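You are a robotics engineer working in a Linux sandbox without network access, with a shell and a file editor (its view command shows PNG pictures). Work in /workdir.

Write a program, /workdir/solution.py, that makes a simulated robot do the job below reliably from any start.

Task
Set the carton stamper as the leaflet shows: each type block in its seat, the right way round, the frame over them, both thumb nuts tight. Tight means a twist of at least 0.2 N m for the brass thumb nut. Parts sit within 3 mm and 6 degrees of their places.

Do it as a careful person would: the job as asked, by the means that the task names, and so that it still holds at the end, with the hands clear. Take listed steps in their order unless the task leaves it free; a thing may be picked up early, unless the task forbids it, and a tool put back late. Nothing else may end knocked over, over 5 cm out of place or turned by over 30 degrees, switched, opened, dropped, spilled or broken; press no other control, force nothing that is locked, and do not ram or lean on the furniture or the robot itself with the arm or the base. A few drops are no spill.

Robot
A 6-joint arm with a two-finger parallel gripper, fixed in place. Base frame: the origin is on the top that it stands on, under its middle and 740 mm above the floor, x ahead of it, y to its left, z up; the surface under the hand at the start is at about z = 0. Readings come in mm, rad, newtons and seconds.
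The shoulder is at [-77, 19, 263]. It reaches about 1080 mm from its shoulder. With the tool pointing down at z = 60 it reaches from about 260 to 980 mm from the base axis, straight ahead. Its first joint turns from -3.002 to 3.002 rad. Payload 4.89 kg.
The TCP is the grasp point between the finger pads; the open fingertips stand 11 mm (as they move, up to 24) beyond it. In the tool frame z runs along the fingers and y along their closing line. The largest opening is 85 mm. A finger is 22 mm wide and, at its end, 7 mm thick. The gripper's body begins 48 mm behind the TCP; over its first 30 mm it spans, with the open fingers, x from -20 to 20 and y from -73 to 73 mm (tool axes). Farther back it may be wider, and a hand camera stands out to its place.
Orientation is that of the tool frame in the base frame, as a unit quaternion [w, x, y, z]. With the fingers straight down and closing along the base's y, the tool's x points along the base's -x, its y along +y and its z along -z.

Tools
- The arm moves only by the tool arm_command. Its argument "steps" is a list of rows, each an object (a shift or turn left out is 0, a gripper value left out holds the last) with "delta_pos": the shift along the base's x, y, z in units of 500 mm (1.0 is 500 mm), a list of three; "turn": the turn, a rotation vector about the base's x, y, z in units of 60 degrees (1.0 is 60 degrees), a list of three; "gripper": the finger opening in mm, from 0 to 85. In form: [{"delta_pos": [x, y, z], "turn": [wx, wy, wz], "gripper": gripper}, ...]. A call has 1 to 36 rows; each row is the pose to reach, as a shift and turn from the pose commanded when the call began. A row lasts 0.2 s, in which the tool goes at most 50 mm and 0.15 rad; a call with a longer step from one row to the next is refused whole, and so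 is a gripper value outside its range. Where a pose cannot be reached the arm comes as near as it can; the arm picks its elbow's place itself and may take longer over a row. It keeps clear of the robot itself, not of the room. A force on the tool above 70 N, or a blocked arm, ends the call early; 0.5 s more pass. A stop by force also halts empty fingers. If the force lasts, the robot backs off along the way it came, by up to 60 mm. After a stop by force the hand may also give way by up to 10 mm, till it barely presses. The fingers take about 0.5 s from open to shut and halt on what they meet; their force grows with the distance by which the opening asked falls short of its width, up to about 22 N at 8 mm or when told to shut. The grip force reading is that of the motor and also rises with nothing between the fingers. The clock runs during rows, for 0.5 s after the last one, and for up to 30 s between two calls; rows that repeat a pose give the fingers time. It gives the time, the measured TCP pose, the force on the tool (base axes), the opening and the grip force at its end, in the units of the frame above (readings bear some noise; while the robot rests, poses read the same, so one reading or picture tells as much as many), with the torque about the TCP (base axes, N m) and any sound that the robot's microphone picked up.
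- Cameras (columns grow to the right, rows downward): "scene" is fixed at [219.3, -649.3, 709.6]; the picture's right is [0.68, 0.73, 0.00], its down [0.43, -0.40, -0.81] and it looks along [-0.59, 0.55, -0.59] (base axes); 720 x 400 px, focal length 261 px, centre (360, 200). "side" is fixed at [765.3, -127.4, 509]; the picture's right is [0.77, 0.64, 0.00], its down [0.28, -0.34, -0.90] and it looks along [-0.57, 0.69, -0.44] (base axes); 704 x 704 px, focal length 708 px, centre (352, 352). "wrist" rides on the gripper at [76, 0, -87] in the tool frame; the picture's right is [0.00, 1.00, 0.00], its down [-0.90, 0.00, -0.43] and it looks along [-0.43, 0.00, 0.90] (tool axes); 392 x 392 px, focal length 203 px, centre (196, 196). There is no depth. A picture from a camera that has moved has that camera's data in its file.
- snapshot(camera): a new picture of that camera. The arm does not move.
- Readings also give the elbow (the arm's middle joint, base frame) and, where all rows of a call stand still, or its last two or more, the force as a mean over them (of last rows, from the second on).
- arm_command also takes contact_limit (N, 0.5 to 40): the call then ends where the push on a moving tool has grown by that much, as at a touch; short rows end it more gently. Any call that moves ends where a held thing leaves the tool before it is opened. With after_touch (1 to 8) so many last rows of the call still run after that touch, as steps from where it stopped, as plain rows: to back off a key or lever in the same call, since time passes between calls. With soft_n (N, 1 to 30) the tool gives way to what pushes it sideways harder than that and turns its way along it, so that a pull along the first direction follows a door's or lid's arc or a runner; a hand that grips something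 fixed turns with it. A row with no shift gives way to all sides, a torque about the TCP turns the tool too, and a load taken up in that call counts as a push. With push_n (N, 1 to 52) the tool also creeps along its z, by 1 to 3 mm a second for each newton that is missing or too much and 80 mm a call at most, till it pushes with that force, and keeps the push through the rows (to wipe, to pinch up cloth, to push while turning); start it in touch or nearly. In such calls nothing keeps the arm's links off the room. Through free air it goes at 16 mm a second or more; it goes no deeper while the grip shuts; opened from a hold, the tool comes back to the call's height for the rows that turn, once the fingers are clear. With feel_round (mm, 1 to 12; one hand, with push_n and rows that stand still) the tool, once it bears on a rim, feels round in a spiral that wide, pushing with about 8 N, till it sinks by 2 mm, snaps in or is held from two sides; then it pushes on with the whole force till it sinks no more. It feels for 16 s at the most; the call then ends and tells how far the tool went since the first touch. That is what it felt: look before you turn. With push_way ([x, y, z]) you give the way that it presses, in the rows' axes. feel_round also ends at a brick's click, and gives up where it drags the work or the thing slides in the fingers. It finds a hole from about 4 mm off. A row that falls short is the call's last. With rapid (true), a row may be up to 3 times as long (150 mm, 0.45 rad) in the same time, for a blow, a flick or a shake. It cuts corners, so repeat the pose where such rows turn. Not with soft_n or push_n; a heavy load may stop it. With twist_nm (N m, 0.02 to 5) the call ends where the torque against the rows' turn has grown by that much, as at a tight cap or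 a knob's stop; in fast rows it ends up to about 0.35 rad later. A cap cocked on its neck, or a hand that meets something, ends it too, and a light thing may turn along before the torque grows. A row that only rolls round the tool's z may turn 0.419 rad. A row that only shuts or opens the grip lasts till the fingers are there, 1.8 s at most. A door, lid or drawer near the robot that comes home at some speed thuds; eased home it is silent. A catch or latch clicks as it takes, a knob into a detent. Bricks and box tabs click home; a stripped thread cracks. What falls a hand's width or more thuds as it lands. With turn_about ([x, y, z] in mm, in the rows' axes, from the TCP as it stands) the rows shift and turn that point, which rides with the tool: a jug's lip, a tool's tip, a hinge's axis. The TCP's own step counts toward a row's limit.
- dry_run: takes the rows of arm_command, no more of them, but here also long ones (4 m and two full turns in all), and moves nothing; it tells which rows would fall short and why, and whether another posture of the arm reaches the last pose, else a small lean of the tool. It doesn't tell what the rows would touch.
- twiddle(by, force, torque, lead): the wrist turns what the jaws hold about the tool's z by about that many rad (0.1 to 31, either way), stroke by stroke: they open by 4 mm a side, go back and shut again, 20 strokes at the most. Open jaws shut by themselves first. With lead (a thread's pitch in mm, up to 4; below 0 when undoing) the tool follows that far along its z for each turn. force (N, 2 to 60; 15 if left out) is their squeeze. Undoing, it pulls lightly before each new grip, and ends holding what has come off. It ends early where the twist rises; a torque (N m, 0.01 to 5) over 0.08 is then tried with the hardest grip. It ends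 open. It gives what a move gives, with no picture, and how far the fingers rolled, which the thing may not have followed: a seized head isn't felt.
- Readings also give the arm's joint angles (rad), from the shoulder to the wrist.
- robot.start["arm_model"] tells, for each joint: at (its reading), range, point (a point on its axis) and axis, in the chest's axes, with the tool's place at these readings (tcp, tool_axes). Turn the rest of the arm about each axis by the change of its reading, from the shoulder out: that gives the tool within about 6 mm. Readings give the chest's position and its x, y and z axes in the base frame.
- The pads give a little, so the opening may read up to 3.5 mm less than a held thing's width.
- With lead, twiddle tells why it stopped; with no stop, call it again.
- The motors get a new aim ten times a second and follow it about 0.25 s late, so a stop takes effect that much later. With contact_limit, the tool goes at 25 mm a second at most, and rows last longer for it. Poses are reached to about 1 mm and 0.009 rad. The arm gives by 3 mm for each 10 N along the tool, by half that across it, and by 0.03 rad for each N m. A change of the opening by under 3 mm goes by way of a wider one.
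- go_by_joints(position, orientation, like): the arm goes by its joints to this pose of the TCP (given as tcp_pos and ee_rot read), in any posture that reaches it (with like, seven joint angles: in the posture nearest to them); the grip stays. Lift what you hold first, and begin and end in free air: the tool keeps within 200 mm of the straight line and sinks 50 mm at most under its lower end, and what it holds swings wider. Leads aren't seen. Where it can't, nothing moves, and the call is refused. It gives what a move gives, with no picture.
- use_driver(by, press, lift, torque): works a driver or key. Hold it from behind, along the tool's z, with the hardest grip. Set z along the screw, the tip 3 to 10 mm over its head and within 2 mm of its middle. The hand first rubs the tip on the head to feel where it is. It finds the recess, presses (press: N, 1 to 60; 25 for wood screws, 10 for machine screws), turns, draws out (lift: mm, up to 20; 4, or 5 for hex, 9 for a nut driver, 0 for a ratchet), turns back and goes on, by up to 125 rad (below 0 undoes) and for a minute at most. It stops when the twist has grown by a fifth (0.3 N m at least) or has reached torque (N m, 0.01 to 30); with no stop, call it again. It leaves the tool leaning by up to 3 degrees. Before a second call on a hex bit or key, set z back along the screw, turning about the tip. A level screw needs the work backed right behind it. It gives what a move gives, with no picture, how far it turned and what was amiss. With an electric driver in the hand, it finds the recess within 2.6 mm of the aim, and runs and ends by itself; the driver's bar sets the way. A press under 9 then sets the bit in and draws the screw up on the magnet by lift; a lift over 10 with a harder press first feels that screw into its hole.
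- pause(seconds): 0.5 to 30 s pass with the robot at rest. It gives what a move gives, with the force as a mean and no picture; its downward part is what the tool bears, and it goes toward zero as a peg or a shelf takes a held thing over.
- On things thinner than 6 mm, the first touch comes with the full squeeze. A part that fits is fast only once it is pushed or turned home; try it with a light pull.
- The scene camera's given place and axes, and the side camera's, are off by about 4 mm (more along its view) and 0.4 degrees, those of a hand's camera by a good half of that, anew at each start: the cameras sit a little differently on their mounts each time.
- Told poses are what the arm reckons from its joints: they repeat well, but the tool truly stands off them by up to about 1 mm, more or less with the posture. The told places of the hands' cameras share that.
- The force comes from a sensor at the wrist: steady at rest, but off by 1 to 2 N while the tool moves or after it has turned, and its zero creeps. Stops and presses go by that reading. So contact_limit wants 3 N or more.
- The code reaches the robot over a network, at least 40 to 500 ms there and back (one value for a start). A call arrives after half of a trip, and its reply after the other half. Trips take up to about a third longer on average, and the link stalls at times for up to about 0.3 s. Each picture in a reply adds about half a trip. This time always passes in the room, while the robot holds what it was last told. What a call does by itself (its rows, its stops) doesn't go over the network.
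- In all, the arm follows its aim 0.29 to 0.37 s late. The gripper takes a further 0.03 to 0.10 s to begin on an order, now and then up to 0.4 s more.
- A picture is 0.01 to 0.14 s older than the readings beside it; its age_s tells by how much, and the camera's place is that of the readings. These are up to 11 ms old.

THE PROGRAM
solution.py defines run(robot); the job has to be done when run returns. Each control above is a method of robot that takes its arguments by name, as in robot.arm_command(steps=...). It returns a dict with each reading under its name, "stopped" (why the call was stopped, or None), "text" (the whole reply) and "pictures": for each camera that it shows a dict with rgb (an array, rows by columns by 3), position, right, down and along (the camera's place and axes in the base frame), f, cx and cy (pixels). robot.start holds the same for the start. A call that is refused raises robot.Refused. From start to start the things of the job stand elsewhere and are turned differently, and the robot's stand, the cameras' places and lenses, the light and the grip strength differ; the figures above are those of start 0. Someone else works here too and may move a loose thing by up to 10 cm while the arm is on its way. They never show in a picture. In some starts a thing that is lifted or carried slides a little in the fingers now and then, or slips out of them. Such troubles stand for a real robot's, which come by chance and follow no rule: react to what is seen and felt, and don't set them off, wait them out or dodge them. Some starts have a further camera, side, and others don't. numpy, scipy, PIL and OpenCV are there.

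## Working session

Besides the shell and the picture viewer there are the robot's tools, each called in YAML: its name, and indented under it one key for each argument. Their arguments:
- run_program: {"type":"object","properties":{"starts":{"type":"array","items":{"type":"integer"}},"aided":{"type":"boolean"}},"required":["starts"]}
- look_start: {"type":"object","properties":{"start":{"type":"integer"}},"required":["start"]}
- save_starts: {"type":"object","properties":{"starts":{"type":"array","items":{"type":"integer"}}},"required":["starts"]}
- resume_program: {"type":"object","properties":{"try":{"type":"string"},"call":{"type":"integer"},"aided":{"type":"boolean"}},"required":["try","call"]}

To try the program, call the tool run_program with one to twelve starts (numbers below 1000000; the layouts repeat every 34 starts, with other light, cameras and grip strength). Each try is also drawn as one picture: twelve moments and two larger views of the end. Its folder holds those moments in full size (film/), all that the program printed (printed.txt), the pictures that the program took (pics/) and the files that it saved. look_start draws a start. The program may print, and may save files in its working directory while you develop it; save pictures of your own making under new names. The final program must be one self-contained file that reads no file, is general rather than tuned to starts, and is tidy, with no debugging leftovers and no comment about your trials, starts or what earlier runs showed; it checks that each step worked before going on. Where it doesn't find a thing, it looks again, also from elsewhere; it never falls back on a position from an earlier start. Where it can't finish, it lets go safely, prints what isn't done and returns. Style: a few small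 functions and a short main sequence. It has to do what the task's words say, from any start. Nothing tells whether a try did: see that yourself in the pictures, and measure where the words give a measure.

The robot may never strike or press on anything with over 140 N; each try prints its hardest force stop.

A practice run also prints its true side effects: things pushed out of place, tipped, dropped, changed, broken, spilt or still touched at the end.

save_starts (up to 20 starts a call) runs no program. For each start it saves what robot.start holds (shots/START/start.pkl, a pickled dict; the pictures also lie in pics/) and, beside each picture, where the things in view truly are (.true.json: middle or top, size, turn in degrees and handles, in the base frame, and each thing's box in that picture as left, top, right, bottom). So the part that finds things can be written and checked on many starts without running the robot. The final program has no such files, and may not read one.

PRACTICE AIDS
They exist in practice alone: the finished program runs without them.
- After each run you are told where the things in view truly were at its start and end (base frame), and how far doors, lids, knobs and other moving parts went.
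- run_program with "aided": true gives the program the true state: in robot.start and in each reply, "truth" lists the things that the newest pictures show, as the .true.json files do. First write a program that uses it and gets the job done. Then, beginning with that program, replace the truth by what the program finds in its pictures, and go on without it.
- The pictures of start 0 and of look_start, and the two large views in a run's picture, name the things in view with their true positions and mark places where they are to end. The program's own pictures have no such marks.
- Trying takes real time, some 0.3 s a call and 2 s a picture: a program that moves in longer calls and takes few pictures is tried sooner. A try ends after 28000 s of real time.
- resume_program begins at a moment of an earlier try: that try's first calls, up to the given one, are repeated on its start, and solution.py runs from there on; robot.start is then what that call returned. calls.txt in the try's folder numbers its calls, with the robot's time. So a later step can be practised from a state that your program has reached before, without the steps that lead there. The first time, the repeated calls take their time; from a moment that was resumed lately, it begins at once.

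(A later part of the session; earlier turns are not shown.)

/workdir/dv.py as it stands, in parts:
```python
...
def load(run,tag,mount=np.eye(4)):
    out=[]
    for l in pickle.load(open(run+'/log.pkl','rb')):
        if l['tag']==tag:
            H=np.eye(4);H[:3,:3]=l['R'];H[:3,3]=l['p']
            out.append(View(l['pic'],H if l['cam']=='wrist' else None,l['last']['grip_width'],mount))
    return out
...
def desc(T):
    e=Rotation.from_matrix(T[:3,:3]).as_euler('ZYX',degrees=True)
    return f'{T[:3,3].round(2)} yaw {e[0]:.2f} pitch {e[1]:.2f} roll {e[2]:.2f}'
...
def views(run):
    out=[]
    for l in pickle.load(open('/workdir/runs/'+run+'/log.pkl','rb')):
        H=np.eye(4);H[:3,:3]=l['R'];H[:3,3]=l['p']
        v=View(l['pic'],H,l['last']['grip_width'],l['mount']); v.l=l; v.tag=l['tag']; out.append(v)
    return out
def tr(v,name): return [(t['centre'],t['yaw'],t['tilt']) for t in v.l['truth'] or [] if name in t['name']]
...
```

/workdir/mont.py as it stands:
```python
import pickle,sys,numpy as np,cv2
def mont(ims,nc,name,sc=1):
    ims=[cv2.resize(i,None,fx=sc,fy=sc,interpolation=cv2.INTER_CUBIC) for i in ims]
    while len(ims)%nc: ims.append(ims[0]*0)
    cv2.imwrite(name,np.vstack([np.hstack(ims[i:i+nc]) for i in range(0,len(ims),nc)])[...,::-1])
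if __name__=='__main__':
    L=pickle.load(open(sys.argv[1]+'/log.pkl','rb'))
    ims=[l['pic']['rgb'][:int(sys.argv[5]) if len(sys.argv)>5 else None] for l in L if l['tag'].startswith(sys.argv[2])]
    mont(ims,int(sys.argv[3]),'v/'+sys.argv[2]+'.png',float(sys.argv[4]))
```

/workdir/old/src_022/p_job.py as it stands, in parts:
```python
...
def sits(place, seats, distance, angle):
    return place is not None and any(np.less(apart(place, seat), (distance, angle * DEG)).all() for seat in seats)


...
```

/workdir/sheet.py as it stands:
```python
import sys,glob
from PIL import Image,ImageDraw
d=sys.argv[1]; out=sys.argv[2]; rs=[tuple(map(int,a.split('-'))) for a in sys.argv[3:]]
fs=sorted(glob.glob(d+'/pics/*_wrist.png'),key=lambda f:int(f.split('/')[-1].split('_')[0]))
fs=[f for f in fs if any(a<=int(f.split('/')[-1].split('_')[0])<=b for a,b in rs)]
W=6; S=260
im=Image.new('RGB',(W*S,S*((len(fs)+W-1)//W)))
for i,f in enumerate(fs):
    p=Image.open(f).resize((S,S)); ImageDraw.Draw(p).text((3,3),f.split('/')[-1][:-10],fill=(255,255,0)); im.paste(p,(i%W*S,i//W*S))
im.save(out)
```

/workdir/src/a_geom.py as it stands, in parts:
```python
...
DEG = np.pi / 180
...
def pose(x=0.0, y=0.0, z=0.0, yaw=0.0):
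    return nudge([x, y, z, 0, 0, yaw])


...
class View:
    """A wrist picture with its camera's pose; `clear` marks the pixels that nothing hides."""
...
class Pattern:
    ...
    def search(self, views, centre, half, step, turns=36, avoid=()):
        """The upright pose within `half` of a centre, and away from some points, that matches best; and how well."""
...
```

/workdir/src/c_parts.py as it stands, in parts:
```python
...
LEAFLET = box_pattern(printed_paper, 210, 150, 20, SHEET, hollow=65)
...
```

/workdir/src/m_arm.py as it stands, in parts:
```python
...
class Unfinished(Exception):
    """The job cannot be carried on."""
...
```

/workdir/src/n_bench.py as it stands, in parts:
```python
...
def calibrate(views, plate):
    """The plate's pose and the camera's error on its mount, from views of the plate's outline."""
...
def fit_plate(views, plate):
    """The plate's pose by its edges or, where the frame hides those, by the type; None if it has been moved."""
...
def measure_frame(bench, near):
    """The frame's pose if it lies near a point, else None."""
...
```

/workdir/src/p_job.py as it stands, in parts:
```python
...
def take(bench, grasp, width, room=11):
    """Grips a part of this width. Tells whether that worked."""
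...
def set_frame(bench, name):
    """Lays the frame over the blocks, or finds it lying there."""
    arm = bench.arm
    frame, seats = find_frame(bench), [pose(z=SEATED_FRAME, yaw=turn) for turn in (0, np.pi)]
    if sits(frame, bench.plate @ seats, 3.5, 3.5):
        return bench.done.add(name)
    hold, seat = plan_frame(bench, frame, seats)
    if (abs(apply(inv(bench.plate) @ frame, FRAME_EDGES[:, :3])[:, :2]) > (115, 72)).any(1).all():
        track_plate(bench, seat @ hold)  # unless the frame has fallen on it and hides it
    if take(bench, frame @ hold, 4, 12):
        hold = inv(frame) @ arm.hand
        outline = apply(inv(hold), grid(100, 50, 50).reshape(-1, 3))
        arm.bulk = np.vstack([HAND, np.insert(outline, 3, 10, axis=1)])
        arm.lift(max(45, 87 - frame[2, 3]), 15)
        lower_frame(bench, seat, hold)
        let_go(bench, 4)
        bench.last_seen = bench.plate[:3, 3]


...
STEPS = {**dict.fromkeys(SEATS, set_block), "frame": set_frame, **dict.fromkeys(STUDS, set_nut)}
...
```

View /workdir/s1403.png

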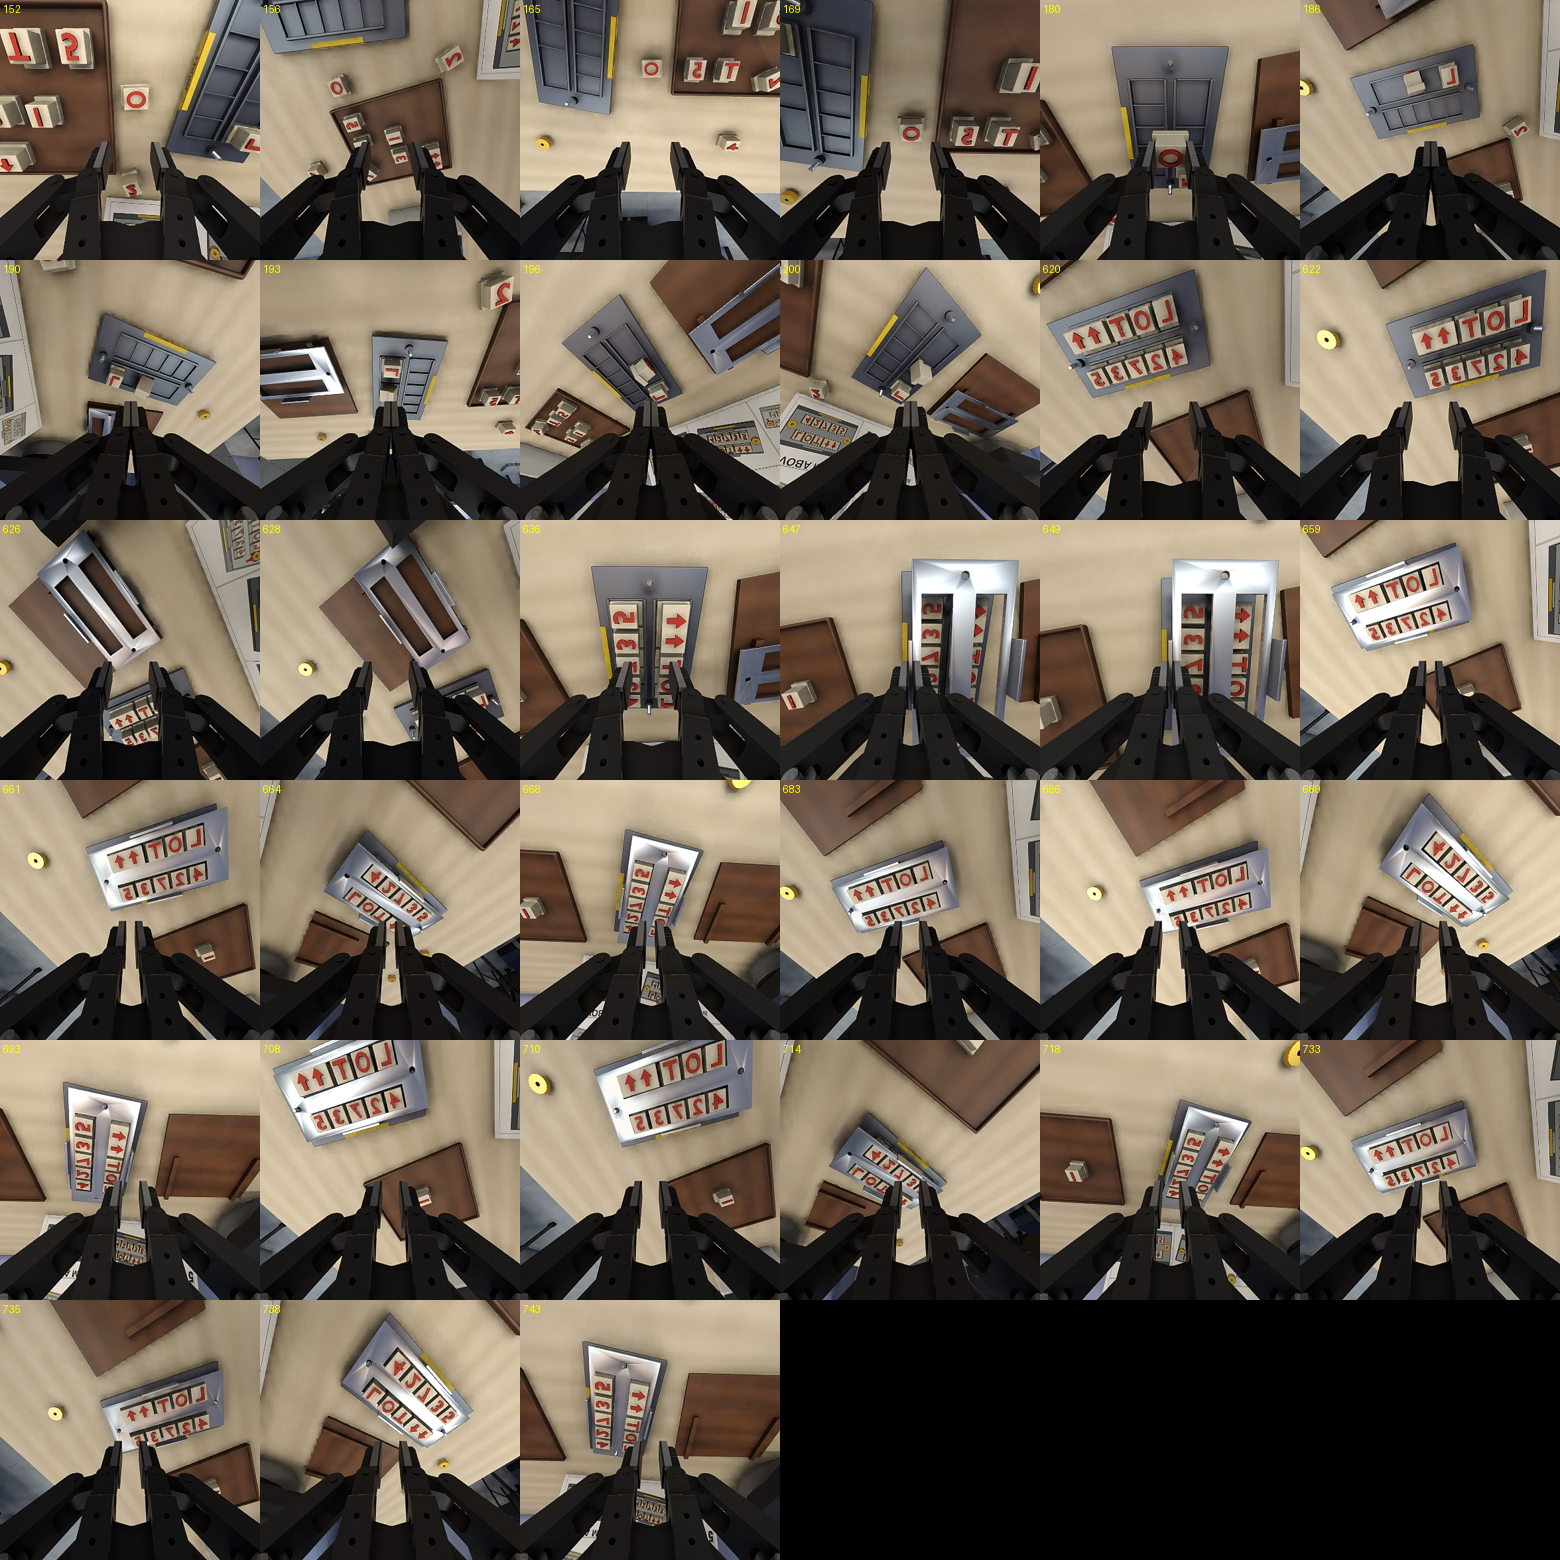

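```bash
cd /workdir && cat mkres.py dv.py mk.sh debug.py; sed -n 620,656p runs/048_start1403/calls.txt | tr '\n' ';'
```

```text
import sys,pickle
run,done=sys.argv[1],int(sys.argv[2])
l=pickle.load(open(f'/workdir/runs/{run}/log.pkl','rb'))[int(sys.argv[3]) if len(sys.argv)>3 else -1]
open('/workdir/res.py','w').write(f'''
def get_bearings(b):
    b.plate,b.mount,b.arm.leaflet=np.array({l['plate'].tolist()}),np.array({l['mount'].tolist()}),np.array({l['leaflet'].tolist()})
    b.done=set(list(STEPS)[:{done}])
''')
import glob,pickle
for f in sorted(glob.glob('/workdir/src/*.py')): exec(open(f).read())
from mont import mont
def load(run,tag,mount=np.eye(4)):
    out=[]
    for l in pickle.load(open(run+'/log.pkl','rb')):
        if l['tag']==tag:
            H=np.eye(4);H[:3,:3]=l['R'];H[:3,3]=l['p']
            out.append(View(l['pic'],H if l['cam']=='wrist' else None,l['last']['grip_width'],mount))
    return out
def draw(v,T,M,sc=2):
    im=cv2.resize(v.rgb.clip(0,255).astype(np.uint8),None,fx=sc,fy=sc,interpolation=cv2.INTER_CUBIC)
    for p in v.project(apply(T,M[:,:3])): cv2.circle(im,tuple(int(x) for x in (p+.5)*sc),sc//4,(255,0,0),-1)
    return im
def desc(T):
    e=Rotation.from_matrix(T[:3,:3]).as_euler('ZYX',degrees=True)
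    return f'{T[:3,3].round(2)} yaw {e[0]:.2f} pitch {e[1]:.2f} roll {e[2]:.2f}'
np.set_printoptions(suppress=True,linewidth=200)
def views(run):
    out=[]
    for l in pickle.load(open('/workdir/runs/'+run+'/log.pkl','rb')):
        H=np.eye(4);H[:3,:3]=l['R'];H[:3,3]=l['p']
        v=View(l['pic'],H,l['last']['grip_width'],l['mount']); v.l=l; v.tag=l['tag']; out.append(v)
    return out
def tr(v,name): return [(t['centre'],t['yaw'],t['tilt']) for t in v.l['truth'] or [] if name in t['name']]
def show(run,idx,nc=4,sc=1,rows=290):
    V=views(run); mont([V[i].rgb[:rows].astype(np.uint8) for i in idx],nc,'/workdir/v/a.png',sc)
cd /workdir; cat src/*.py debug.py $1 > solution.py; python3 -m py_compile solution.py


import pickle, sys, traceback
np.set_printoptions(suppress=True,linewidth=200,precision=2)
LOG=[];TXT=[];NOW=[0,0]
def desc(T):
    e=Rotation.from_matrix(T[:3,:3]).as_euler('ZYX',degrees=True)
    return f'{T[:3,3].round(1)} y{e[0]:.1f} p{e[1]:.1f} r{e[2]:.1f}'
def log(*a):
    TXT.append(f'{NOW[0]:.0f}s v{len(LOG)} '+' '.join(f'{x:.2f}' if isinstance(x,(float,np.floating)) else str(x) for x in a))
def dbg(*a):
    log('!!',*a)
_note=Arm.note
def note(self,reply):
    self.last=reply; NOW[0]=reply['time_s']
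    t=reply.get('text','')
    if reply.get('stopped') and not any(k in reply['stopped'] for k in ('as was asked','amount asked','it sank')): log('STOP',reply['stopped'])
    for k in reply:
        if 'sound' in k or 'heard' in k or 'felt' in k or 'feel' in k: log(k,reply[k])
    if 'out of reach' in t: dbg('out of reach',t[:500].replace('\n',' '))
    return _note(self,reply)
Arm.note=note
class Spy:
    def __init__(s,r): s.r=r
    def __getattr__(s,k): return getattr(s.r,k)
    def snapshot(s,**k):
        rep=s.r.snapshot(**k); f=sys._getframe(1); b=f.f_locals['self']; names=[]
        while f: names.append(f.f_code.co_name); f=f.f_back
        tag=[n for n in names if not n.startswith(('look','<'))][0]
        LOG.append(dict(tag=tag,cam='wrist',pic=rep['pictures']['wrist'],p=b.arm.hand[:3,3].copy(),R=b.arm.hand[:3,:3].copy(),truth=rep.get('truth'),mount=b.mount,plate=b.plate,leaflet=b.arm.leaflet,t=NOW[0],last=dict(grip_width=b.arm.opening)))
        return rep
_run=run
def run(robot):
    try: _run(Spy(robot))
    except Exception: print(traceback.format_exc()[-600:])
    finally:
        pickle.dump(LOG,open('log.pkl','wb')); open('log.txt','w').write('\n'.join(TXT)+'\n')
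620 855.8 s dry_run;621 856.9 s arm_command;622 858.4 s arm_command;623 859.8 s arm_command;624 862.7 s arm_command;625 863.6 s arm_command;626 864.5 s arm_command;627 866.1 s arm_command;628 867.2 s arm_command;629 867.3 s dry_run;630 869.3 s arm_command;631 874.3 s arm_command;632 874.4 s snapshot;633 875.8 s arm_command;634 875.9 s snapshot;635 876.1 s dry_run;636 881.7 s arm_command;637 881.8 s snapshot;638 882.0 s dry_run;639 887.1 s arm_command;640 892.2 s arm_command;641 892.4 s snapshot;642 898.5 s dry_run;643 898.6 s dry_run;644 898.8 s dry_run;645 899.7 s arm_command;646 901.2 s arm_command;647 902.4 s arm_command;648 905.2 s arm_command;649 906.1 s arm_command;650 907.1 s arm_command;651 908.6 s arm_command;652 909.8 s arm_command;653 909.9 s dry_run;654 911.0 s arm_command;655 916.0 s arm_command;656 916.1 s snapshot;
```

```bash
cd /workdir && cat src/a_geom.py | sed -n 1,260p; grep -n "FRAME" src/c_parts.py
```

```text
"""Sets the carton stamper: nine type blocks in their seats, the frame over them, two thumb nuts tight.

Each part is looked for, measured, gripped, placed and looked at again; `run` at the end holds the main sequence.
Lengths are in mm and poses are 4 x 4 matrices in the base frame. Only the wrist camera is used.
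"""
from contextlib import suppress
from itertools import chain, compress, islice, product

import cv2
import numpy as np
from numpy.lib.stride_tricks import sliding_window_view
from numpy.linalg import inv, norm
from scipy import ndimage
from scipy.spatial.transform import Rotation

DEG = np.pi / 180

# How far a fit may shift and turn a pose: within its plane, also in height, and in all ways.
FLAT, UPRIGHT, FREE = [3, 3, 0, 0, 0, 0.1], [3, 3, 4, 0, 0, 0.1], [3, 3, 4, 0.3, 0.3, 0.2]


# ---------------------------------------------------------------- geometry

def nudge(six):
    """The pose of a shift and a rotation vector."""
    out = np.eye(4)
    out[:3, :3] = cv2.Rodrigues(np.array(six[3:], float))[0]
    out[:3, 3] = six[:3]
    return out


def pose(x=0.0, y=0.0, z=0.0, yaw=0.0):
    return nudge([x, y, z, 0, 0, yaw])


def raised(place, by):
    return pose(z=by) @ place


def outward(place, by):
    """A pose shifted away from the robot."""
    return pose(*place[:2, 3] * by / norm(place[:2, 3])) @ place


def level(point, height):
    """A point brought to another height."""
    return np.array([point[0], point[1], height], float)


def apply(place, points):
    return np.asarray(points, float) @ place[:3, :3].T + place[:3, 3]


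def yaw_of(place):
    """The turn of a pose's y axis, which for the hand is the closing line."""
    return np.arctan2(-place[0, 1], place[1, 1])


def tilt_of(place):
    return np.arccos(np.clip(place[2, 2], -1, 1))


def bearing(point):
    return np.arctan2(point[1], point[0])


def rotation_vector(place):
    return Rotation.from_matrix(place[:3, :3]).as_rotvec()


def apart(one, other):
    """The distance and the angle between two poses."""
    return norm(one[:3, 3] - other[:3, 3]), norm(rotation_vector(inv(one) @ other))


def sits(place, seats, distance, degrees):
    """Whether a pose is close to one of some seats."""
    return any(np.less(apart(place, seat), (distance, degrees * DEG)).all() for seat in seats)


def wrap(angle):
    return (angle + np.pi) % (2 * np.pi) - np.pi


def grid(half_x, half_y, step, z=0.0):
    """Level points round the origin; columns run along x and rows along y."""
    x, y = np.meshgrid(*(step * np.arange(-round(h / step), round(h / step) + 1.0) for h in (half_x, half_y)))
    return np.dstack([x, y, np.full_like(x, z)])


def cube(half, step):
    return np.array(list(product(range(-half, half + 1, step), repeat=3)))


def solve(residuals, spread, start=None, scale=0.5, rounds=4):
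    """Robust least squares for small parameters, each expected within its spread (0: fixed)."""
    spread = np.asarray(spread, float)
    free = np.diag(spread)[spread > 0]
    x = np.zeros(len(free)) if start is None else start[spread > 0] / spread[spread > 0]
    for _ in range(rounds):
        error = residuals(x @ free)
        slope = np.array([residuals(x @ free + row / 20) - residuals(x @ free - row / 20) for row in free]) * 10
        weighted = slope / (scale ** 2 + error ** 2)
        x -= np.linalg.solve(weighted @ slope.T + np.eye(len(x)), weighted @ error + x)
    return x @ free


def best(fits):
    """Of some results that end with their match, the one that matches best."""
    return max(fits, key=lambda fit: fit[-1], default=(None, 0.0))


# ---------------------------------------------------------------- pictures

def redness(rgb):
    return rgb @ np.float32([1, -2, 1]) / 100


def bright_red(rgb):
    """Red type from afar, where it blurs with its pale face; the dark wood counts for little."""
    red, green, blue = cv2.split(rgb)
    excess = red + blue - green * np.percentile((red + blue) / (green + 1), 30)
    return np.minimum(excess, 2 * (red - green)).clip(0) * red / np.percentile(red, 80) ** 2


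def yellowness(rgb):
    return np.log((rgb[..., :2].min(-1) + 30) / (rgb[..., 2] + 30))


def blueness(rgb):
    return np.log((rgb[..., 2] + 30) / (rgb[..., 0] + 30))


def brass(rgb):
    excess = rgb[..., 1] - rgb[..., 2]
    return np.tanh((excess - np.percentile(excess, 85)).clip(0) / 70)


def paleness(rgb):
    least = rgb.min(-1)
    return (least / np.percentile(least, 60)).clip(0.9)


def edginess(rgb):
    return np.tanh(ndimage.gaussian_gradient_magnitude(np.log(rgb[..., 2] + 20), 1) / 0.03)


def printed_paper(rgb):
    """White areas, the more so where they bear print."""
    pale = ndimage.gaussian_filter(rgb.min(-1) / (rgb.max(-1) + 30), 0.7).clip(0.58)
    paper = ndimage.grey_closing(pale, 13)
    return 3 * (paper + ndimage.grey_closing(paper - pale, 41))


def sample(image, pixels, how=cv2.INTER_LINEAR):
    flat = np.clip(pixels, -9, 9999).reshape(-1, pixels.shape[-2], 2).astype(np.float32)
    return cv2.remap(image, flat, None, how).reshape(pixels.shape[:-1] + image.shape[2:])


class View:
    """A wrist picture with its camera's pose; `clear` marks the pixels that nothing hides."""

    def __init__(self, picture, hand, opening, mount):
        self.rgb = picture["rgb"].astype(np.float32)
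        self.told = pose(*picture["position"])
        axes = np.column_stack([picture[k] for k in ("right", "down", "along")])
        self.told[:3, :3] = Rotation.from_matrix(axes).as_matrix()
        self.camera, self.hand = self.told @ mount, hand
        self.focal, self.centre = picture["f"], np.array([picture["cx"], picture["cy"]]) - 0.5
        self.clear = np.zeros(self.rgb.shape[:2], np.float32)
        self.clear[2:int(self.centre[1] + self.focal / 3), 2:-2] = 1
        reach = np.interp(opening, [28, 44, 60, 85], [25, 23, 20, 12])
        for side in (-1, 1):
            finger = [(x, side * (opening / 2 + y), z) for x in (-13, 13) for y in (-1, 17) for z in (-30, reach)]
            outline = cv2.convexHull(self.project(apply(hand, finger)).round().astype(np.int32))
            cv2.fillConvexPoly(self.clear, outline, 0)

    def project(self, points):
        local = apply(inv(self.camera), points)
        return self.centre + self.focal * local[..., :2] / np.maximum(local[..., 2:], 1)

    def shows(self, points):
        return sample(self.clear, self.project(points)) > 0.99

    def hide(self, place, half_x, half_y):
        """Leaves out the pixels that show a rectangle."""
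        camera = inv(place) @ self.camera
        pixels = np.dstack(np.indices(self.clear.shape)[::-1])
        rays = np.insert((pixels - self.centre) / self.focal, 2, 1, axis=-1) @ camera[:3, :3].T
        depth = -camera[2, 3] / (rays[..., 2] + 1e-9)
        hits = abs(camera[:3, 3] + rays * depth[..., None])
        self.clear[(depth > 0) & (hits[..., 0] < half_x) & (hits[..., 1] < half_y)] = 0


def mosaic(views, cue, points):
    """A cue at points in the room, as a mean over the views that show them; near views count most."""
    total, count = 1e-4 * np.median(cue(views[0].rgb)), 1e-4
    for view in views:
        pixels = view.project(points)
        weight = sample(view.clear, pixels) * (400 / norm(points - view.camera[:3, 3], axis=-1)) ** 6
        total, count = total + weight * sample(cue(view.rgb), pixels), count + weight
    return total / count


def peaks(points, strength, size, least):
    found = (strength == ndimage.maximum_filter(strength, size)) & (strength > least)
    return list(points[found][np.argsort(-strength[found])])


def spots(views, cue, centre, half, least):
    """Places round a centre, and at its height, where a cue stands out; the strongest first."""
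    points = centre + grid(half, half, 2)
    shown = ndimage.gaussian_filter(mosaic(views, cue, points), 2.5)
    return peaks(points, ndimage.white_tophat(shown, 20), 19, least)


class Pattern:
    """What a thing looks like: points on and round it, and how strongly a cue shows at each."""

    def __init__(self, cue, points, values, noise):
        self.cue, self.noise = cue, noise
        self.points, self.values = points.reshape(-1, 3), values.ravel().astype(np.float32)

    def correlation(self, shown, seen=slice(None)):
        """How well the values shown at the points match, up to 1."""
        wanted = self.values[seen] - self.values[seen].mean()
        wanted /= len(wanted) * wanted.std() + 1e-6
        return np.tensordot(wanted, shown, 1) / np.sqrt(shown.var(0) + self.noise ** 2)

    def search(self, views, centre, half, step, turns=36, avoid=()):
        """The upright pose within `half` of a centre, and away from some points, that matches best; and how well."""
        heights, layer = np.unique(self.points[:, 2], return_inverse=True)
        places = centre + grid(half, half, step)
        rim = int(norm(self.points[:, :2], axis=1).max() / step) + 1
        wide = (len(places) // 2 + rim) * step
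        maps = np.float32(mosaic(views, self.cue, centre + [grid(wide, wide, step, z) for z in heights]))
        windows = sliding_window_view(maps, places.shape[:2], axis=(1, 2))
        yaws = np.arange(turns) * 2 * np.pi / turns
        cells = [rim + (apply(pose(yaw=yaw), self.points) / step).round().astype(int) for yaw in yaws]
        scores = np.array([self.correlation(windows[layer, cell[:, 1], cell[:, 0]]) for cell in cells])
        for point in avoid:
            scores[:, norm(places - point, axis=-1) < 70] = 0
        turn, row, column = np.unravel_index(scores.argmax(), scores.shape)
        return pose(*places[row, column], yaws[turn]), scores.max()

    def fit(self, views, place, spread, share=0.4):
        """Refines a pose in the views that show this share of the pattern. Gives it, and how well they match."""
        seen = [(v, self.cue(v.rgb), v.shows(apply(place, self.points))) for v in views]
        seen = [entry for entry in seen if entry[2].mean() > share]
        if not seen:
            return place, 0.0

        def shown(change):
            points = apply(place @ nudge(change), self.points)
            return [(sample(image, view.project(points[mask])), mask) for view, image, mask in seen]

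        def scaled(values):
            return (values - values.mean()) / (values.std() + 1e-6)
        change = solve(lambda c: np.concatenate([scaled(s) - scaled(self.values[m]) for s, m in shown(c)]),
                       spread, scale=2, rounds=8)
14:SEATED_FACE, SEATED_FRAME, STARTED_NUT, SEATED_NUT = 43, 25.5, 44, 38.3
81:    points = np.vstack([smooth, FRAME_EDGES[:, :3]])
109:FRAME_EDGES = np.vstack([[row for row in rectangle(103, 50, 0, 0) if abs(row[0]) > 34],
112:FRAME, FRAME_OUTLINE, SET_TYPE = frame_pattern(), frame_outline(), set_type_pattern()
```

```bash
cd /workdir && cat > off.py <<'E'
exec(open('/workdir/dv.py').read())
import json
def log(*a): print(*a)
dbg=log
def pics(d):
    fs=sorted(glob.glob(f'/workdir/runs/{d}/pics/*_wrist.json'),key=lambda f:int(f.split('/')[-1].split('_')[0]))
    calls=[0]+[int(l.split()[0]) for l in open(f'/workdir/runs/{d}/calls.txt') if 'snapshot' in l]
    return {int(f.split('/')[-1].split('_')[0]):(f,c) for f,c in zip(fs,calls)}
def view(f,mount=np.eye(4),opening=40):
    j=json.load(open(f)); j['rgb']=cv2.imread(f[:-4]+'png')[...,::-1]
    al,dn=np.array(j['along']),np.array(j['down'])
    tz=0.9049*al-0.4258*dn; tx=-0.4258*al-0.9049*dn
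    H=np.eye(4); H[:3,:3]=np.column_stack([tx,j['right'],tz]); H[:3,3]=np.array(j['position'])-76*tx+87*tz
    return View(j,H,opening,mount)
E
cat > t1.py <<'E'
exec(open('/workdir/off.py').read())
P=pics('048_start1403')
print({k:v[1] for k,v in P.items() if 620<k<760})
ks=sorted(P); print(ks[:24])
cal=[view(P[k][0],opening=85) for k in ks[13:18]]
plate,mount,share=calibrate(cal,pose(219,431,0,169*DEG)); print(desc(plate),share)
class B: pass
for grp in ((659,661,664,668),(683,686,689,693),(708,710,714,718),(733,735,738,743)):
    V=[view(P[k][0],mount,16) for k in grp]
    b=B(); b.plate=plate; b.look_at=lambda *a:V[:2]; b.look_round=lambda *a:V[2:]
    f=measure_frame(b,plate[:3,3]); print('  rel',desc(inv(plate)@f))
mont([cv2.imread(P[k][0][:-4]+'png')[:290,:,::-1] for k in (649,659,664,668,708,714,733,738)],4,'/workdir/v/a.png',1)
E
python3 t1.py
```

```text
{622: 573, 626: 577, 628: 579, 636: 586, 647: 597, 649: 599, 659: 608, 661: 610, 664: 613, 668: 617, 683: 632, 686: 634, 689: 637, 693: 641, 708: 656, 710: 658, 714: 661, 718: 665, 733: 680, 735: 682, 738: 685, 743: 689, 747: 693, 750: 696, 753: 699, 755: 701, 758: 704}
[0, 4, 8, 14, 18, 20, 22, 26, 29, 33, 36, 40, 43, 48, 52, 56, 60, 64, 68, 71, 75, 79, 83, 86]
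[218.86 432.48   0.  ] yaw 169.63 pitch 0.00 roll 0.00 0.7765726681127982
frame [216.86 430.48  23.  ] yaw 171.00 pitch 0.00 roll 0.00 [217.97 430.97  32.41] yaw 170.12 pitch -5.76 roll -2.78 1.6039967774799346
  rel [ 0.6   1.65 32.41] yaw 0.49 pitch -5.76 roll -2.78
frame [218.86 430.48  35.  ] yaw 171.00 pitch 0.00 roll 0.00 [218.29 430.96  33.82] yaw 170.09 pitch -4.78 roll -3.24 1.6037262141193187
  rel [ 0.28  1.6  33.82] yaw 0.46 pitch -4.78 roll -3.24
frame [214.86 432.48  35.  ] yaw 171.00 pitch 0.00 roll 0.00 [217.78 430.92  33.51] yaw 170.13 pitch -5.03 roll -2.79 1.5965686698329389
  rel [ 0.78  1.73 33.51] yaw 0.50 pitch -5.03 roll -2.79
frame [216.86 432.48  23.  ] yaw -12.00 pitch 0.00 roll 0.00 [218.24 432.97  23.97] yaw -10.86 pitch 0.66 roll 0.35 1.6066530487717374
  rel [ 0.7  -0.37 23.97] yaw 179.51 pitch 0.66 roll 0.35
```

View /workdir/v/a.png

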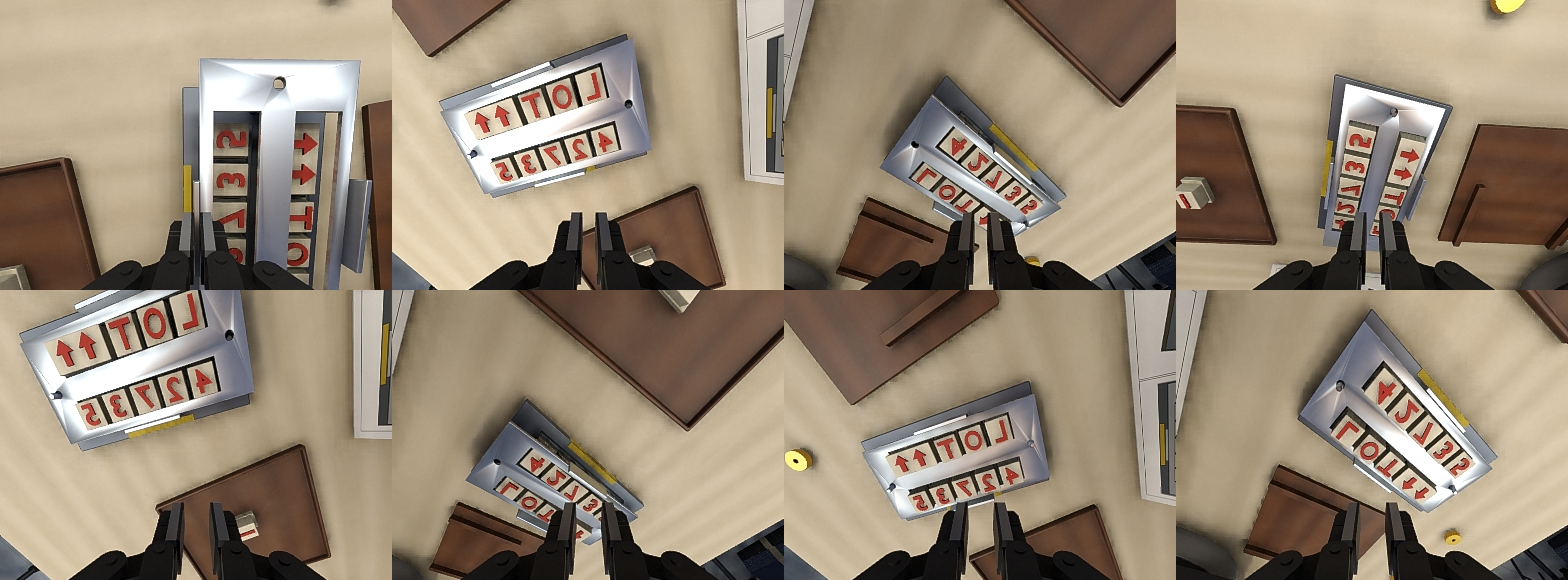

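```bash
cd /workdir && sed -n 586,620p runs/048_start1403/calls.txt | tr '\n' ';'; sed -n 1,125p src/c_parts.py; grep -h "frame left" runs/04[4-7]_start*/log.txt | awk '{printf "%s ",$5}'
```

```text
586 789.3 s snapshot;587 789.5 s dry_run;588 790.6 s arm_command;589 791.9 s arm_command;590 796.0 s arm_command;591 801.3 s arm_command;592 802.4 s arm_command;593 804.5 s arm_command;594 808.9 s arm_command;595 813.2 s arm_command;596 814.1 s arm_command;597 814.2 s snapshot;598 816.8 s arm_command;599 816.9 s snapshot;600 818.6 s arm_command;601 820.4 s arm_command;602 822.0 s arm_command;603 823.5 s arm_command;604 824.7 s arm_command;605 824.9 s dry_run;606 826.0 s arm_command;607 831.5 s arm_command;608 831.6 s snapshot;609 833.1 s arm_command;610 833.2 s snapshot;611 833.3 s dry_run;612 838.9 s arm_command;613 839.0 s snapshot;614 839.2 s dry_run;615 844.3 s arm_command;616 849.5 s arm_command;617 849.6 s snapshot;618 855.5 s dry_run;619 855.6 s dry_run;620 855.8 s dry_run;# ---------------------------------------------------------------- the parts

# The leaflet's seats in its order, in the plate's frame (yellow strip towards -y, type upright towards +y).
SEATS = {"L": (58, 26), "O": (29, 26), "T": (0, 26), "arrows": (-43.5, 26),
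         "4": (58, -26), "2": (29, -26), "7": (0, -26), "3": (-29, -26), "5": (-58, -26)}
STUDS = {"first thumb nut": 89, "second thumb nut": -89}
TWIST = 0.2  # N m that a nut must bear
SURPLUS = 0.22  # N m by which the pulls on a nut must exceed that in sum, as one reading is too noisy to tell
SNUG = 0.15  # N m at which a nut may have met the frame
NUT_WIDTH, NUT_OPENING = 25, 31  # across a nut's head, and between fingers that are clear of it
LEVEL_NUT = 13 * DEG  # a nut that seems to tilt by less counts as lying flat

# Heights over the table of the parts' tops on the plate.
SEATED_FACE, SEATED_FRAME, STARTED_NUT, SEATED_NUT = 43, 25.5, 44, 38.3

# Outlines of the mirrored type, in quarters of a millimetre.
OUTLINES = {
    "L": "26,42 10,42 10,-26 -26,-26 -26,-42 26,-42",
    "O": "0,42 14,39 26,30 33,16 36,0 33,-16 26,-30 14,-39 0,-42 -14,-39 -26,-30 -33,-16 -36,0 -33,16 -26,30 -14,39"
         "/0,26 11,23 19,13 22,0 19,-13 11,-23 0,-26 -11,-23 -19,-13 -22,0 -19,13 -11,23",
    "T": "-35,42 -35,26 -8,26 -8,-42 8,-42 8,26 35,26 35,42",
    "arrows": "44,44 12,4 32,4 32,-36 56,-36 56,4 76,4/-44,44 -12,4 -32,4 -32,-36 -56,-36 -56,4 -76,4",
    "4": "-12,42 -20,42 -20,-2 -28,-2 -28,-16 -20,-16 -20,-42 -4,-42 -4,-16 28,-16 28,-8/-4,11 6,-2 -4,-2",
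    "2": "26,34 16,41 6,42 -4,40 -12,35 -18,26 -21,16 -18,2 -3,-26 -26,-26 -26,-42 30,-42 3,-5 -4,9 -3,19 4,25 "
         "14,25 26,13",
    "7": "-27,42 9,-43 23,-37 -3,26 27,26 27,42",
    "3": "21,37 12,41 0,42 -12,37 -19,28 -21,16 -15,1 -21,-8 -22,-20 -15,-35 -4,-41 8,-42 22,-36 22,-18 12,-25 2,-26 "
         "-5,-20 -4,-11 9,-6 9,9 -3,14 -4,20 2,25 12,26 21,21",
    "5": "-20,42 -20,26 3,26 3,12 -11,8 -20,-1 -24,-11 -23,-24 -18,-33 -8,-40 4,-42 16,-40 24,-35 24,-18 12,-26 0,-25 "
         "-7,-20 -8,-11 0,-4 19,-4 19,42",
    "1": "-8,42 -8,-42 8,-42 8,42",
}


def block_seats(name):
    """The poses on the plate in which a block's face is the right way round."""
    return [pose(*SEATS[name], SEATED_FACE, turn) for turn in ((0, np.pi) if name == "O" else (0,))]


def block_size(name):
    """A block's size over its flange, which is 2 mm wider and 9 mm longer than its body."""
    return np.array([54.5 if name == "arrows" else 26, 36, 31])


def block_solid(name):
    half = block_size(name)[0] / 2
    return Solid([-10.5, 4], [(half, 18, 5), (half - 1, 13.5, 9.5)])


def type_pattern(outline):
    """The face of a type block; its origin is the middle of the face."""
    rings = [np.int32([point.split(",") for point in ring.split()]) for ring in outline.split("/")]
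    drawn = cv2.fillPoly(np.zeros((241, 481), np.float32), [2 * ring + (240, 120) for ring in rings], 1)
    points = grid(24 if rings[0].max() > 50 else 10.4, 12, 0.8)
    return Pattern(redness, points, sample(ndimage.gaussian_filter(drawn, 5), 8 * points[..., :2] + (240, 120)), 0.08)


def set_type_pattern():
    """The faces of all blocks in their seats; its origin is the plate's."""
    points = np.vstack([apply(block_seats(name)[0], TYPE[name].points) for name in SEATS])
    return Pattern(redness, points, np.concatenate([TYPE[name].values for name in SEATS]), 0.08)


def box_pattern(cue, half_x, half_y, step, place, hollow=np.inf):
    """A rectangle that shows a cue more strongly than a band round it."""
    points = grid(half_x + 2 * step, half_y + 2 * step, step)
    depth = ([half_x, half_y] - abs(points[..., :2])).min(-1)
    return Pattern(cue, apply(place, points[depth < hollow]), np.clip(depth[depth < hollow] / step, -0.5, 0.5), 0.1)


def frame_pattern():
    """The clamping frame with its two windows; its origin is the middle of its top."""
    points = grid(110, 60, 5)
    x, y = abs(points[..., 0]), abs(points[..., 1])
    return Pattern(blueness, points, (x < 103) & (y < 52) & ((x > 72.5) | (abs(y - 26) > 14.75)), 0.1)


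def frame_outline():
    """The frame as sharp edges beside smooth steel, which shows it even where it lies on the plate."""
    smooth = np.vstack([grid(76, 0, 4)[0], *(grid(8, 40, 8).reshape(-1, 3) + [x, 0, 0] for x in (88, -88))])
    points = np.vstack([smooth, FRAME_EDGES[:, :3]])
    return Pattern(edginess, points, np.arange(len(points)) >= len(smooth), 0.1)


def nut_pattern(boss):
    """A side of a thumb nut's head, with the hole's mouth standing out by the boss."""
    points = grid(17, 17, 0.8)
    points = points[norm(points, axis=-1) < 17]
    radius = norm(points, axis=-1)
    points[radius < 7, 2] = boss
    return Pattern(brass, points, np.clip(np.minimum(13 - radius, radius - 3), -0.75, 0.75), 0.03)


def nut_profile():
    """A thumb nut on its edge, cut at its middle; its top faces +x."""
    points = grid(13, 17, 0.8)
    x, y = points[..., 0], abs(points[..., 1])
    depth = np.maximum(np.minimum(4.5 - abs(x), 13 - y), np.minimum(6.5 - abs(x + 2), 7 - y))
    return Pattern(brass, points, np.clip(depth, -0.75, 0.75), 0.03)


TYPE = {name: type_pattern(outline) for name, outline in OUTLINES.items()}
SHEET = nudge([0, -27, 133, 62.5 * DEG, 0, 0])  # the leaflet's sloping page, from its foot
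LEAFLET = box_pattern(printed_paper, 210, 150, 20, SHEET, hollow=65)
PLATES = [box_pattern(blueness, 105, 62, 10, pose(z=12), hollow) for hollow in (np.inf, 16)]  # bare, and filled
PLATE_EDGES = rectangle(105, 62, 12, 12)
OFF_STEEL = np.array([1.6, 0, -1])  # a mix of red, green and blue that grows from the plate to the table
NUT, NUT_UNDERSIDE, NUT_ON_EDGE = nut_pattern(0), nut_pattern(4), nut_profile()
FRAME_EDGES = np.vstack([[row for row in rectangle(103, 50, 0, 0) if abs(row[0]) > 34],
                         *(rectangle(72.5, 14.75, 0, 0, y, -1) for y in (26, -26)),
                         *(circle(3.5, 0, 0, x, -1) for x in STUDS.values())])
FRAME, FRAME_OUTLINE, SET_TYPE = frame_pattern(), frame_outline(), set_type_pattern()


5.80 3.10 6.92 4.85 4.54 5.21 5.70 5.69 4.94 4.61 4.88 2.92 6.45 3.79 5.36 3.29 6.19 6.00 0.57 3.61 1.33 3.62 3.68 
```

```bash
cd /workdir && python3 sheet.py runs/048_start1604 s1604.png 255-301 320-347 366-396 418-450
cat > t2.py <<'E'
exec(open('/workdir/off.py').read())
P=pics('048_start1403'); ks=sorted(P)
cal=[view(P[k][0],opening=85) for k in ks[13:18]]
plate,mount,share=calibrate(cal,pose(219,431,0,169*DEG))
V=[view(P[k][0],opening=85) for k in ks[7:13]]
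c=plate[:3,3]*580/norm(plate[:3,3])
r=LEAFLET.search(V,c,600,15,48)[0][:3,3]; leaf,m=LEAFLET.search(V,r,30,4,180); print(desc(leaf),m)
plate=fit_plate([view(P[636][0],mount,32)],plate)
open('/workdir/res.py','w').write(f'''
def get_bearings(b):
    b.plate,b.mount,b.arm.leaflet=np.array({plate.tolist()}),np.array({mount.tolist()}),np.array({leaf.tolist()})
    b.done=set(list(STEPS)[:9])
    b.last_seen=b.plate[:3,3]
    for _ in range(5):
        set_frame(b,'frame')
        if 'frame' in b.done: break
    raise Unfinished('test')
''')
E
python3 t2.py && sh mk.sh res.py
```

```text
[-98.11 408.51   0.  ] yaw 82.00 pitch 0.00 roll 0.00 0.89209825
plate [-0.11 -0.2   0.  ] yaw 0.01 pitch 0.00 roll 0.00 0.7076923076923077
```

View /workdir/s1604.png

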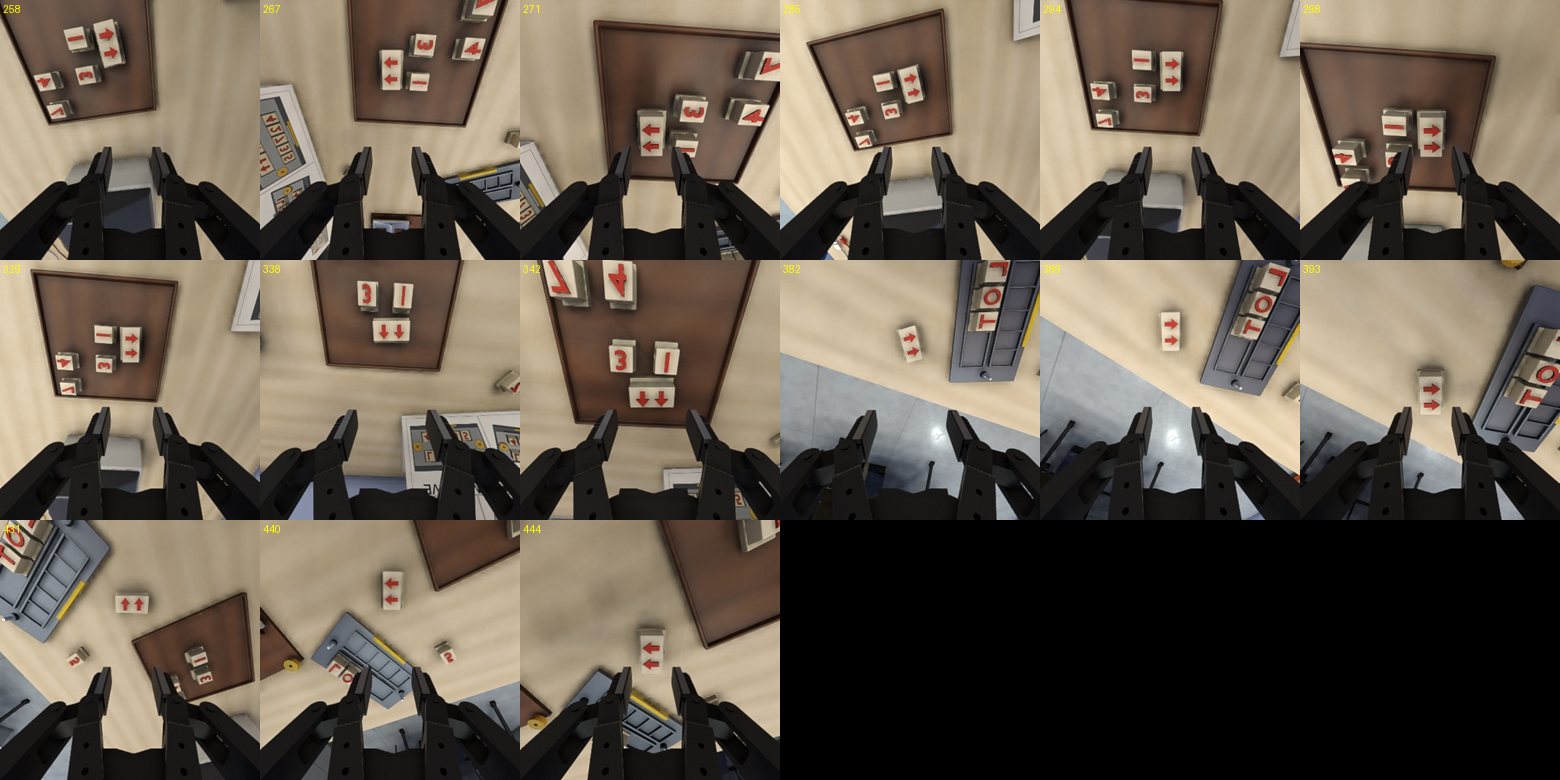

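resume_program:
  try: "048_start1403"
  call: 604
  aided: true

```text
start 1403: the program ran to its end; ended at 898 s after 38 calls; force stops 0; side effects: none; picture: runs/050_start1403/film.png
truly, at the start (base frame, mm): steel stamp plate middle [219.0, 433.0, 19.0], turned 170.0 degrees; arrows block middle [122.0, 736.0, 21.0], turned 90.0 degrees; letter t block middle [254.0, 664.0, 21.0], turned 90.0 degrees; letter o block middle [165.0, 564.0, 16.0], turned -179.0 degrees; letter l block middle [188.0, 760.0, 21.0], turned 90.0 degrees; figure five block middle [254.0, 616.0, 21.0], turned 90.0 degrees; figure three block middle [188.0, 712.0, 21.0], turned 90.0 degrees; figure seven block middle [266.0, 738.0, 21.0], turned -151.0 degrees; figure two block middle [67.0, 560.0, 16.0], turned 109.0 degrees; figure four block middle [386.0, 709.0, 16.0], turned -180.0 degrees; silver clamping frame middle [160.0, 210.0, 27.0], turned 90.0 degrees; brass thumb nut middle [395.0, 175.0, 7.0], turned -122.0 degrees; brass thumb nut middle [398.0, 333.0, 7.0], turned -92.0 degrees
truly, at the end (base frame, mm): steel stamp plate middle [219.0, 433.0, 19.0], turned 170.0 degrees; arrows block middle [257.0, 399.0, 28.0], turned 170.0 degrees; letter t block middle [214.0, 408.0, 28.0], turned 170.0 degrees; letter o block middle [185.0, 412.0, 28.0], turned 170.0 degrees; letter l block middle [157.0, 417.0, 28.0], turned 170.0 degrees; figure five block middle [281.0, 448.0, 28.0], turned 170.0 degrees; figure three block middle [252.0, 453.0, 28.0], turned 170.0 degrees; figure seven block middle [223.0, 458.0, 28.0], turned 170.0 degrees; figure two block middle [195.0, 463.0, 28.0], turned 170.0 degrees; figure four block middle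 [166.0, 468.0, 28.0], turned 170.0 degrees; silver clamping frame middle [218.0, 432.0, 30.0], turned 170.0 degrees; brass thumb nut middle [395.0, 175.0, 7.0], turned -122.0 degrees; brass thumb nut middle [398.0, 333.0, 7.0], turned -92.0 degrees; wooden parts board middle [198.0, 210.0, 9.0], turned 90.0 degrees; figure one block middle [188.0, 664.0, 21.0], turned 90.0 degrees; carton stamper leaflet middle [-96.0, 407.0, 133.0], turned 84.0 degrees
Stopped: test.
Not done: first thumb nut, second thumb nut.
```

```bash
cd /workdir && cat runs/050_start1403/log.txt; tail -12 solution.py | cut -c1-120; python3 - <<'E'
exec(open('/workdir/dv.py').read())
for v in views('050_start1403'): print(v.tag, tr(v,'frame'), tr(v,'plate'))
E
```

```text
850s v4 frame [217.  430.7  23. ] y171.0 p0.0 r0.0 [217.9 430.9  32.4] y170.1 p-5.7 r-2.7 1.57
862s v4 !! not taken 6.12 16.00
891s v8 frame [217.4 431.1  23. ] y171.0 p0.0 r0.0 [218.2 432.4  24.1] y169.5 p-0.8 r0.0 1.67
    except Exception: print(traceback.format_exc()[-600:])
    finally:
        pickle.dump(LOG,open('log.pkl','wb')); open('log.txt','w').write('\n'.join(TXT)+'\n')

def get_bearings(b):
    b.plate,b.mount,b.arm.leaflet=np.array([[-0.9837079760740128, -0.17977379622283624, 0.0, 219.0012220759277], [0.1797
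    b.done=set(list(STEPS)[:9])
    b.last_seen=b.plate[:3,3]
    for _ in range(5):
        set_frame(b,'frame')
        if 'frame' in b.done: break
    raise Unfinished('test')
measure_frame [([219.0, 431.0, 38.0], 170.0, 6)] [([219.0, 433.0, 19.0], 170.0, 0)]
measure_frame [([219.0, 431.0, 38.0], 170.0, 6)] [([219.0, 433.0, 19.0], 170.0, 0)]
measure_frame [([219.0, 431.0, 38.0], 170.0, 6)] [([219.0, 433.0, 19.0], 170.0, 0)]
measure_frame [([219.0, 431.0, 38.0], 170.0, 6)] [([219.0, 433.0, 19.0], 170.0, 0)]
measure_frame [([218.0, 432.0, 30.0], 170.0, 0)] [([219.0, 433.0, 19.0], 170.0, 0)]
measure_frame [([218.0, 432.0, 30.0], 170.0, 0)] [([219.0, 433.0, 19.0], 170.0, 0)]
measure_frame [([218.0, 432.0, 30.0], 170.0, 0)] [([219.0, 433.0, 19.0], 170.0, 0)]
measure_frame [([218.0, 432.0, 30.0], 170.0, 0)] [([219.0, 433.0, 19.0], 170.0, 0)]
```

```bash
cd /workdir && cp -r src old/src_049 && python3 - <<'E'
p='/workdir/src/p_job.py'; s=open(p).read()
a="    if take(bench, frame @ hold, 4, 12):\n"
b="    among_blocks = sits(frame, bench.plate @ seats, 18, 12)\n    if take(bench, frame @ hold, 4, 4 if among_blocks else 12):\n"
assert s.count(a)==1; open(p,'w').write(s.replace(a,b))
E
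sh mk.sh res.py
```

```text
(no output)
```

resume_program:
  try: "048_start1403"
  call: 604
  aided: true

```text
start 1403: the program ran to its end; ended at 907 s after 47 calls; force stops 0; side effects: none; picture: runs/051_start1403/film.png
truly, at the start (base frame, mm): steel stamp plate middle [219.0, 433.0, 19.0], turned 170.0 degrees; arrows block middle [122.0, 736.0, 21.0], turned 90.0 degrees; letter t block middle [254.0, 664.0, 21.0], turned 90.0 degrees; letter o block middle [165.0, 564.0, 16.0], turned -179.0 degrees; letter l block middle [188.0, 760.0, 21.0], turned 90.0 degrees; figure five block middle [254.0, 616.0, 21.0], turned 90.0 degrees; figure three block middle [188.0, 712.0, 21.0], turned 90.0 degrees; figure seven block middle [266.0, 738.0, 21.0], turned -151.0 degrees; figure two block middle [67.0, 560.0, 16.0], turned 109.0 degrees; figure four block middle [386.0, 709.0, 16.0], turned -180.0 degrees; silver clamping frame middle [160.0, 210.0, 27.0], turned 90.0 degrees; brass thumb nut middle [395.0, 175.0, 7.0], turned -122.0 degrees; brass thumb nut middle [398.0, 333.0, 7.0], turned -92.0 degrees
truly, at the end (base frame, mm): steel stamp plate middle [219.0, 433.0, 19.0], turned 170.0 degrees; arrows block middle [257.0, 399.0, 28.0], turned 170.0 degrees; letter t block middle [214.0, 408.0, 28.0], turned 170.0 degrees; letter o block middle [185.0, 412.0, 28.0], turned 170.0 degrees; letter l block middle [157.0, 417.0, 28.0], turned 170.0 degrees; figure five block middle [281.0, 448.0, 28.0], turned 170.0 degrees; figure three block middle [252.0, 453.0, 28.0], turned 170.0 degrees; figure seven block middle [223.0, 458.0, 28.0], turned 170.0 degrees; figure two block middle [195.0, 463.0, 28.0],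 turned 170.0 degrees; figure four block middle [166.0, 468.0, 28.0], turned 170.0 degrees; silver clamping frame middle [219.0, 432.0, 30.0], turned 170.0 degrees; brass thumb nut middle [395.0, 175.0, 7.0], turned -122.0 degrees; brass thumb nut middle [398.0, 333.0, 7.0], turned -92.0 degrees; figure one block middle [188.0, 664.0, 21.0], turned 90.0 degrees; wooden parts board middle [198.0, 210.0, 9.0], turned 90.0 degrees; wooden type tray middle [188.0, 688.0, 6.0], turned 90.0 degrees
Stopped: test.
Not done: first thumb nut, second thumb nut.
```

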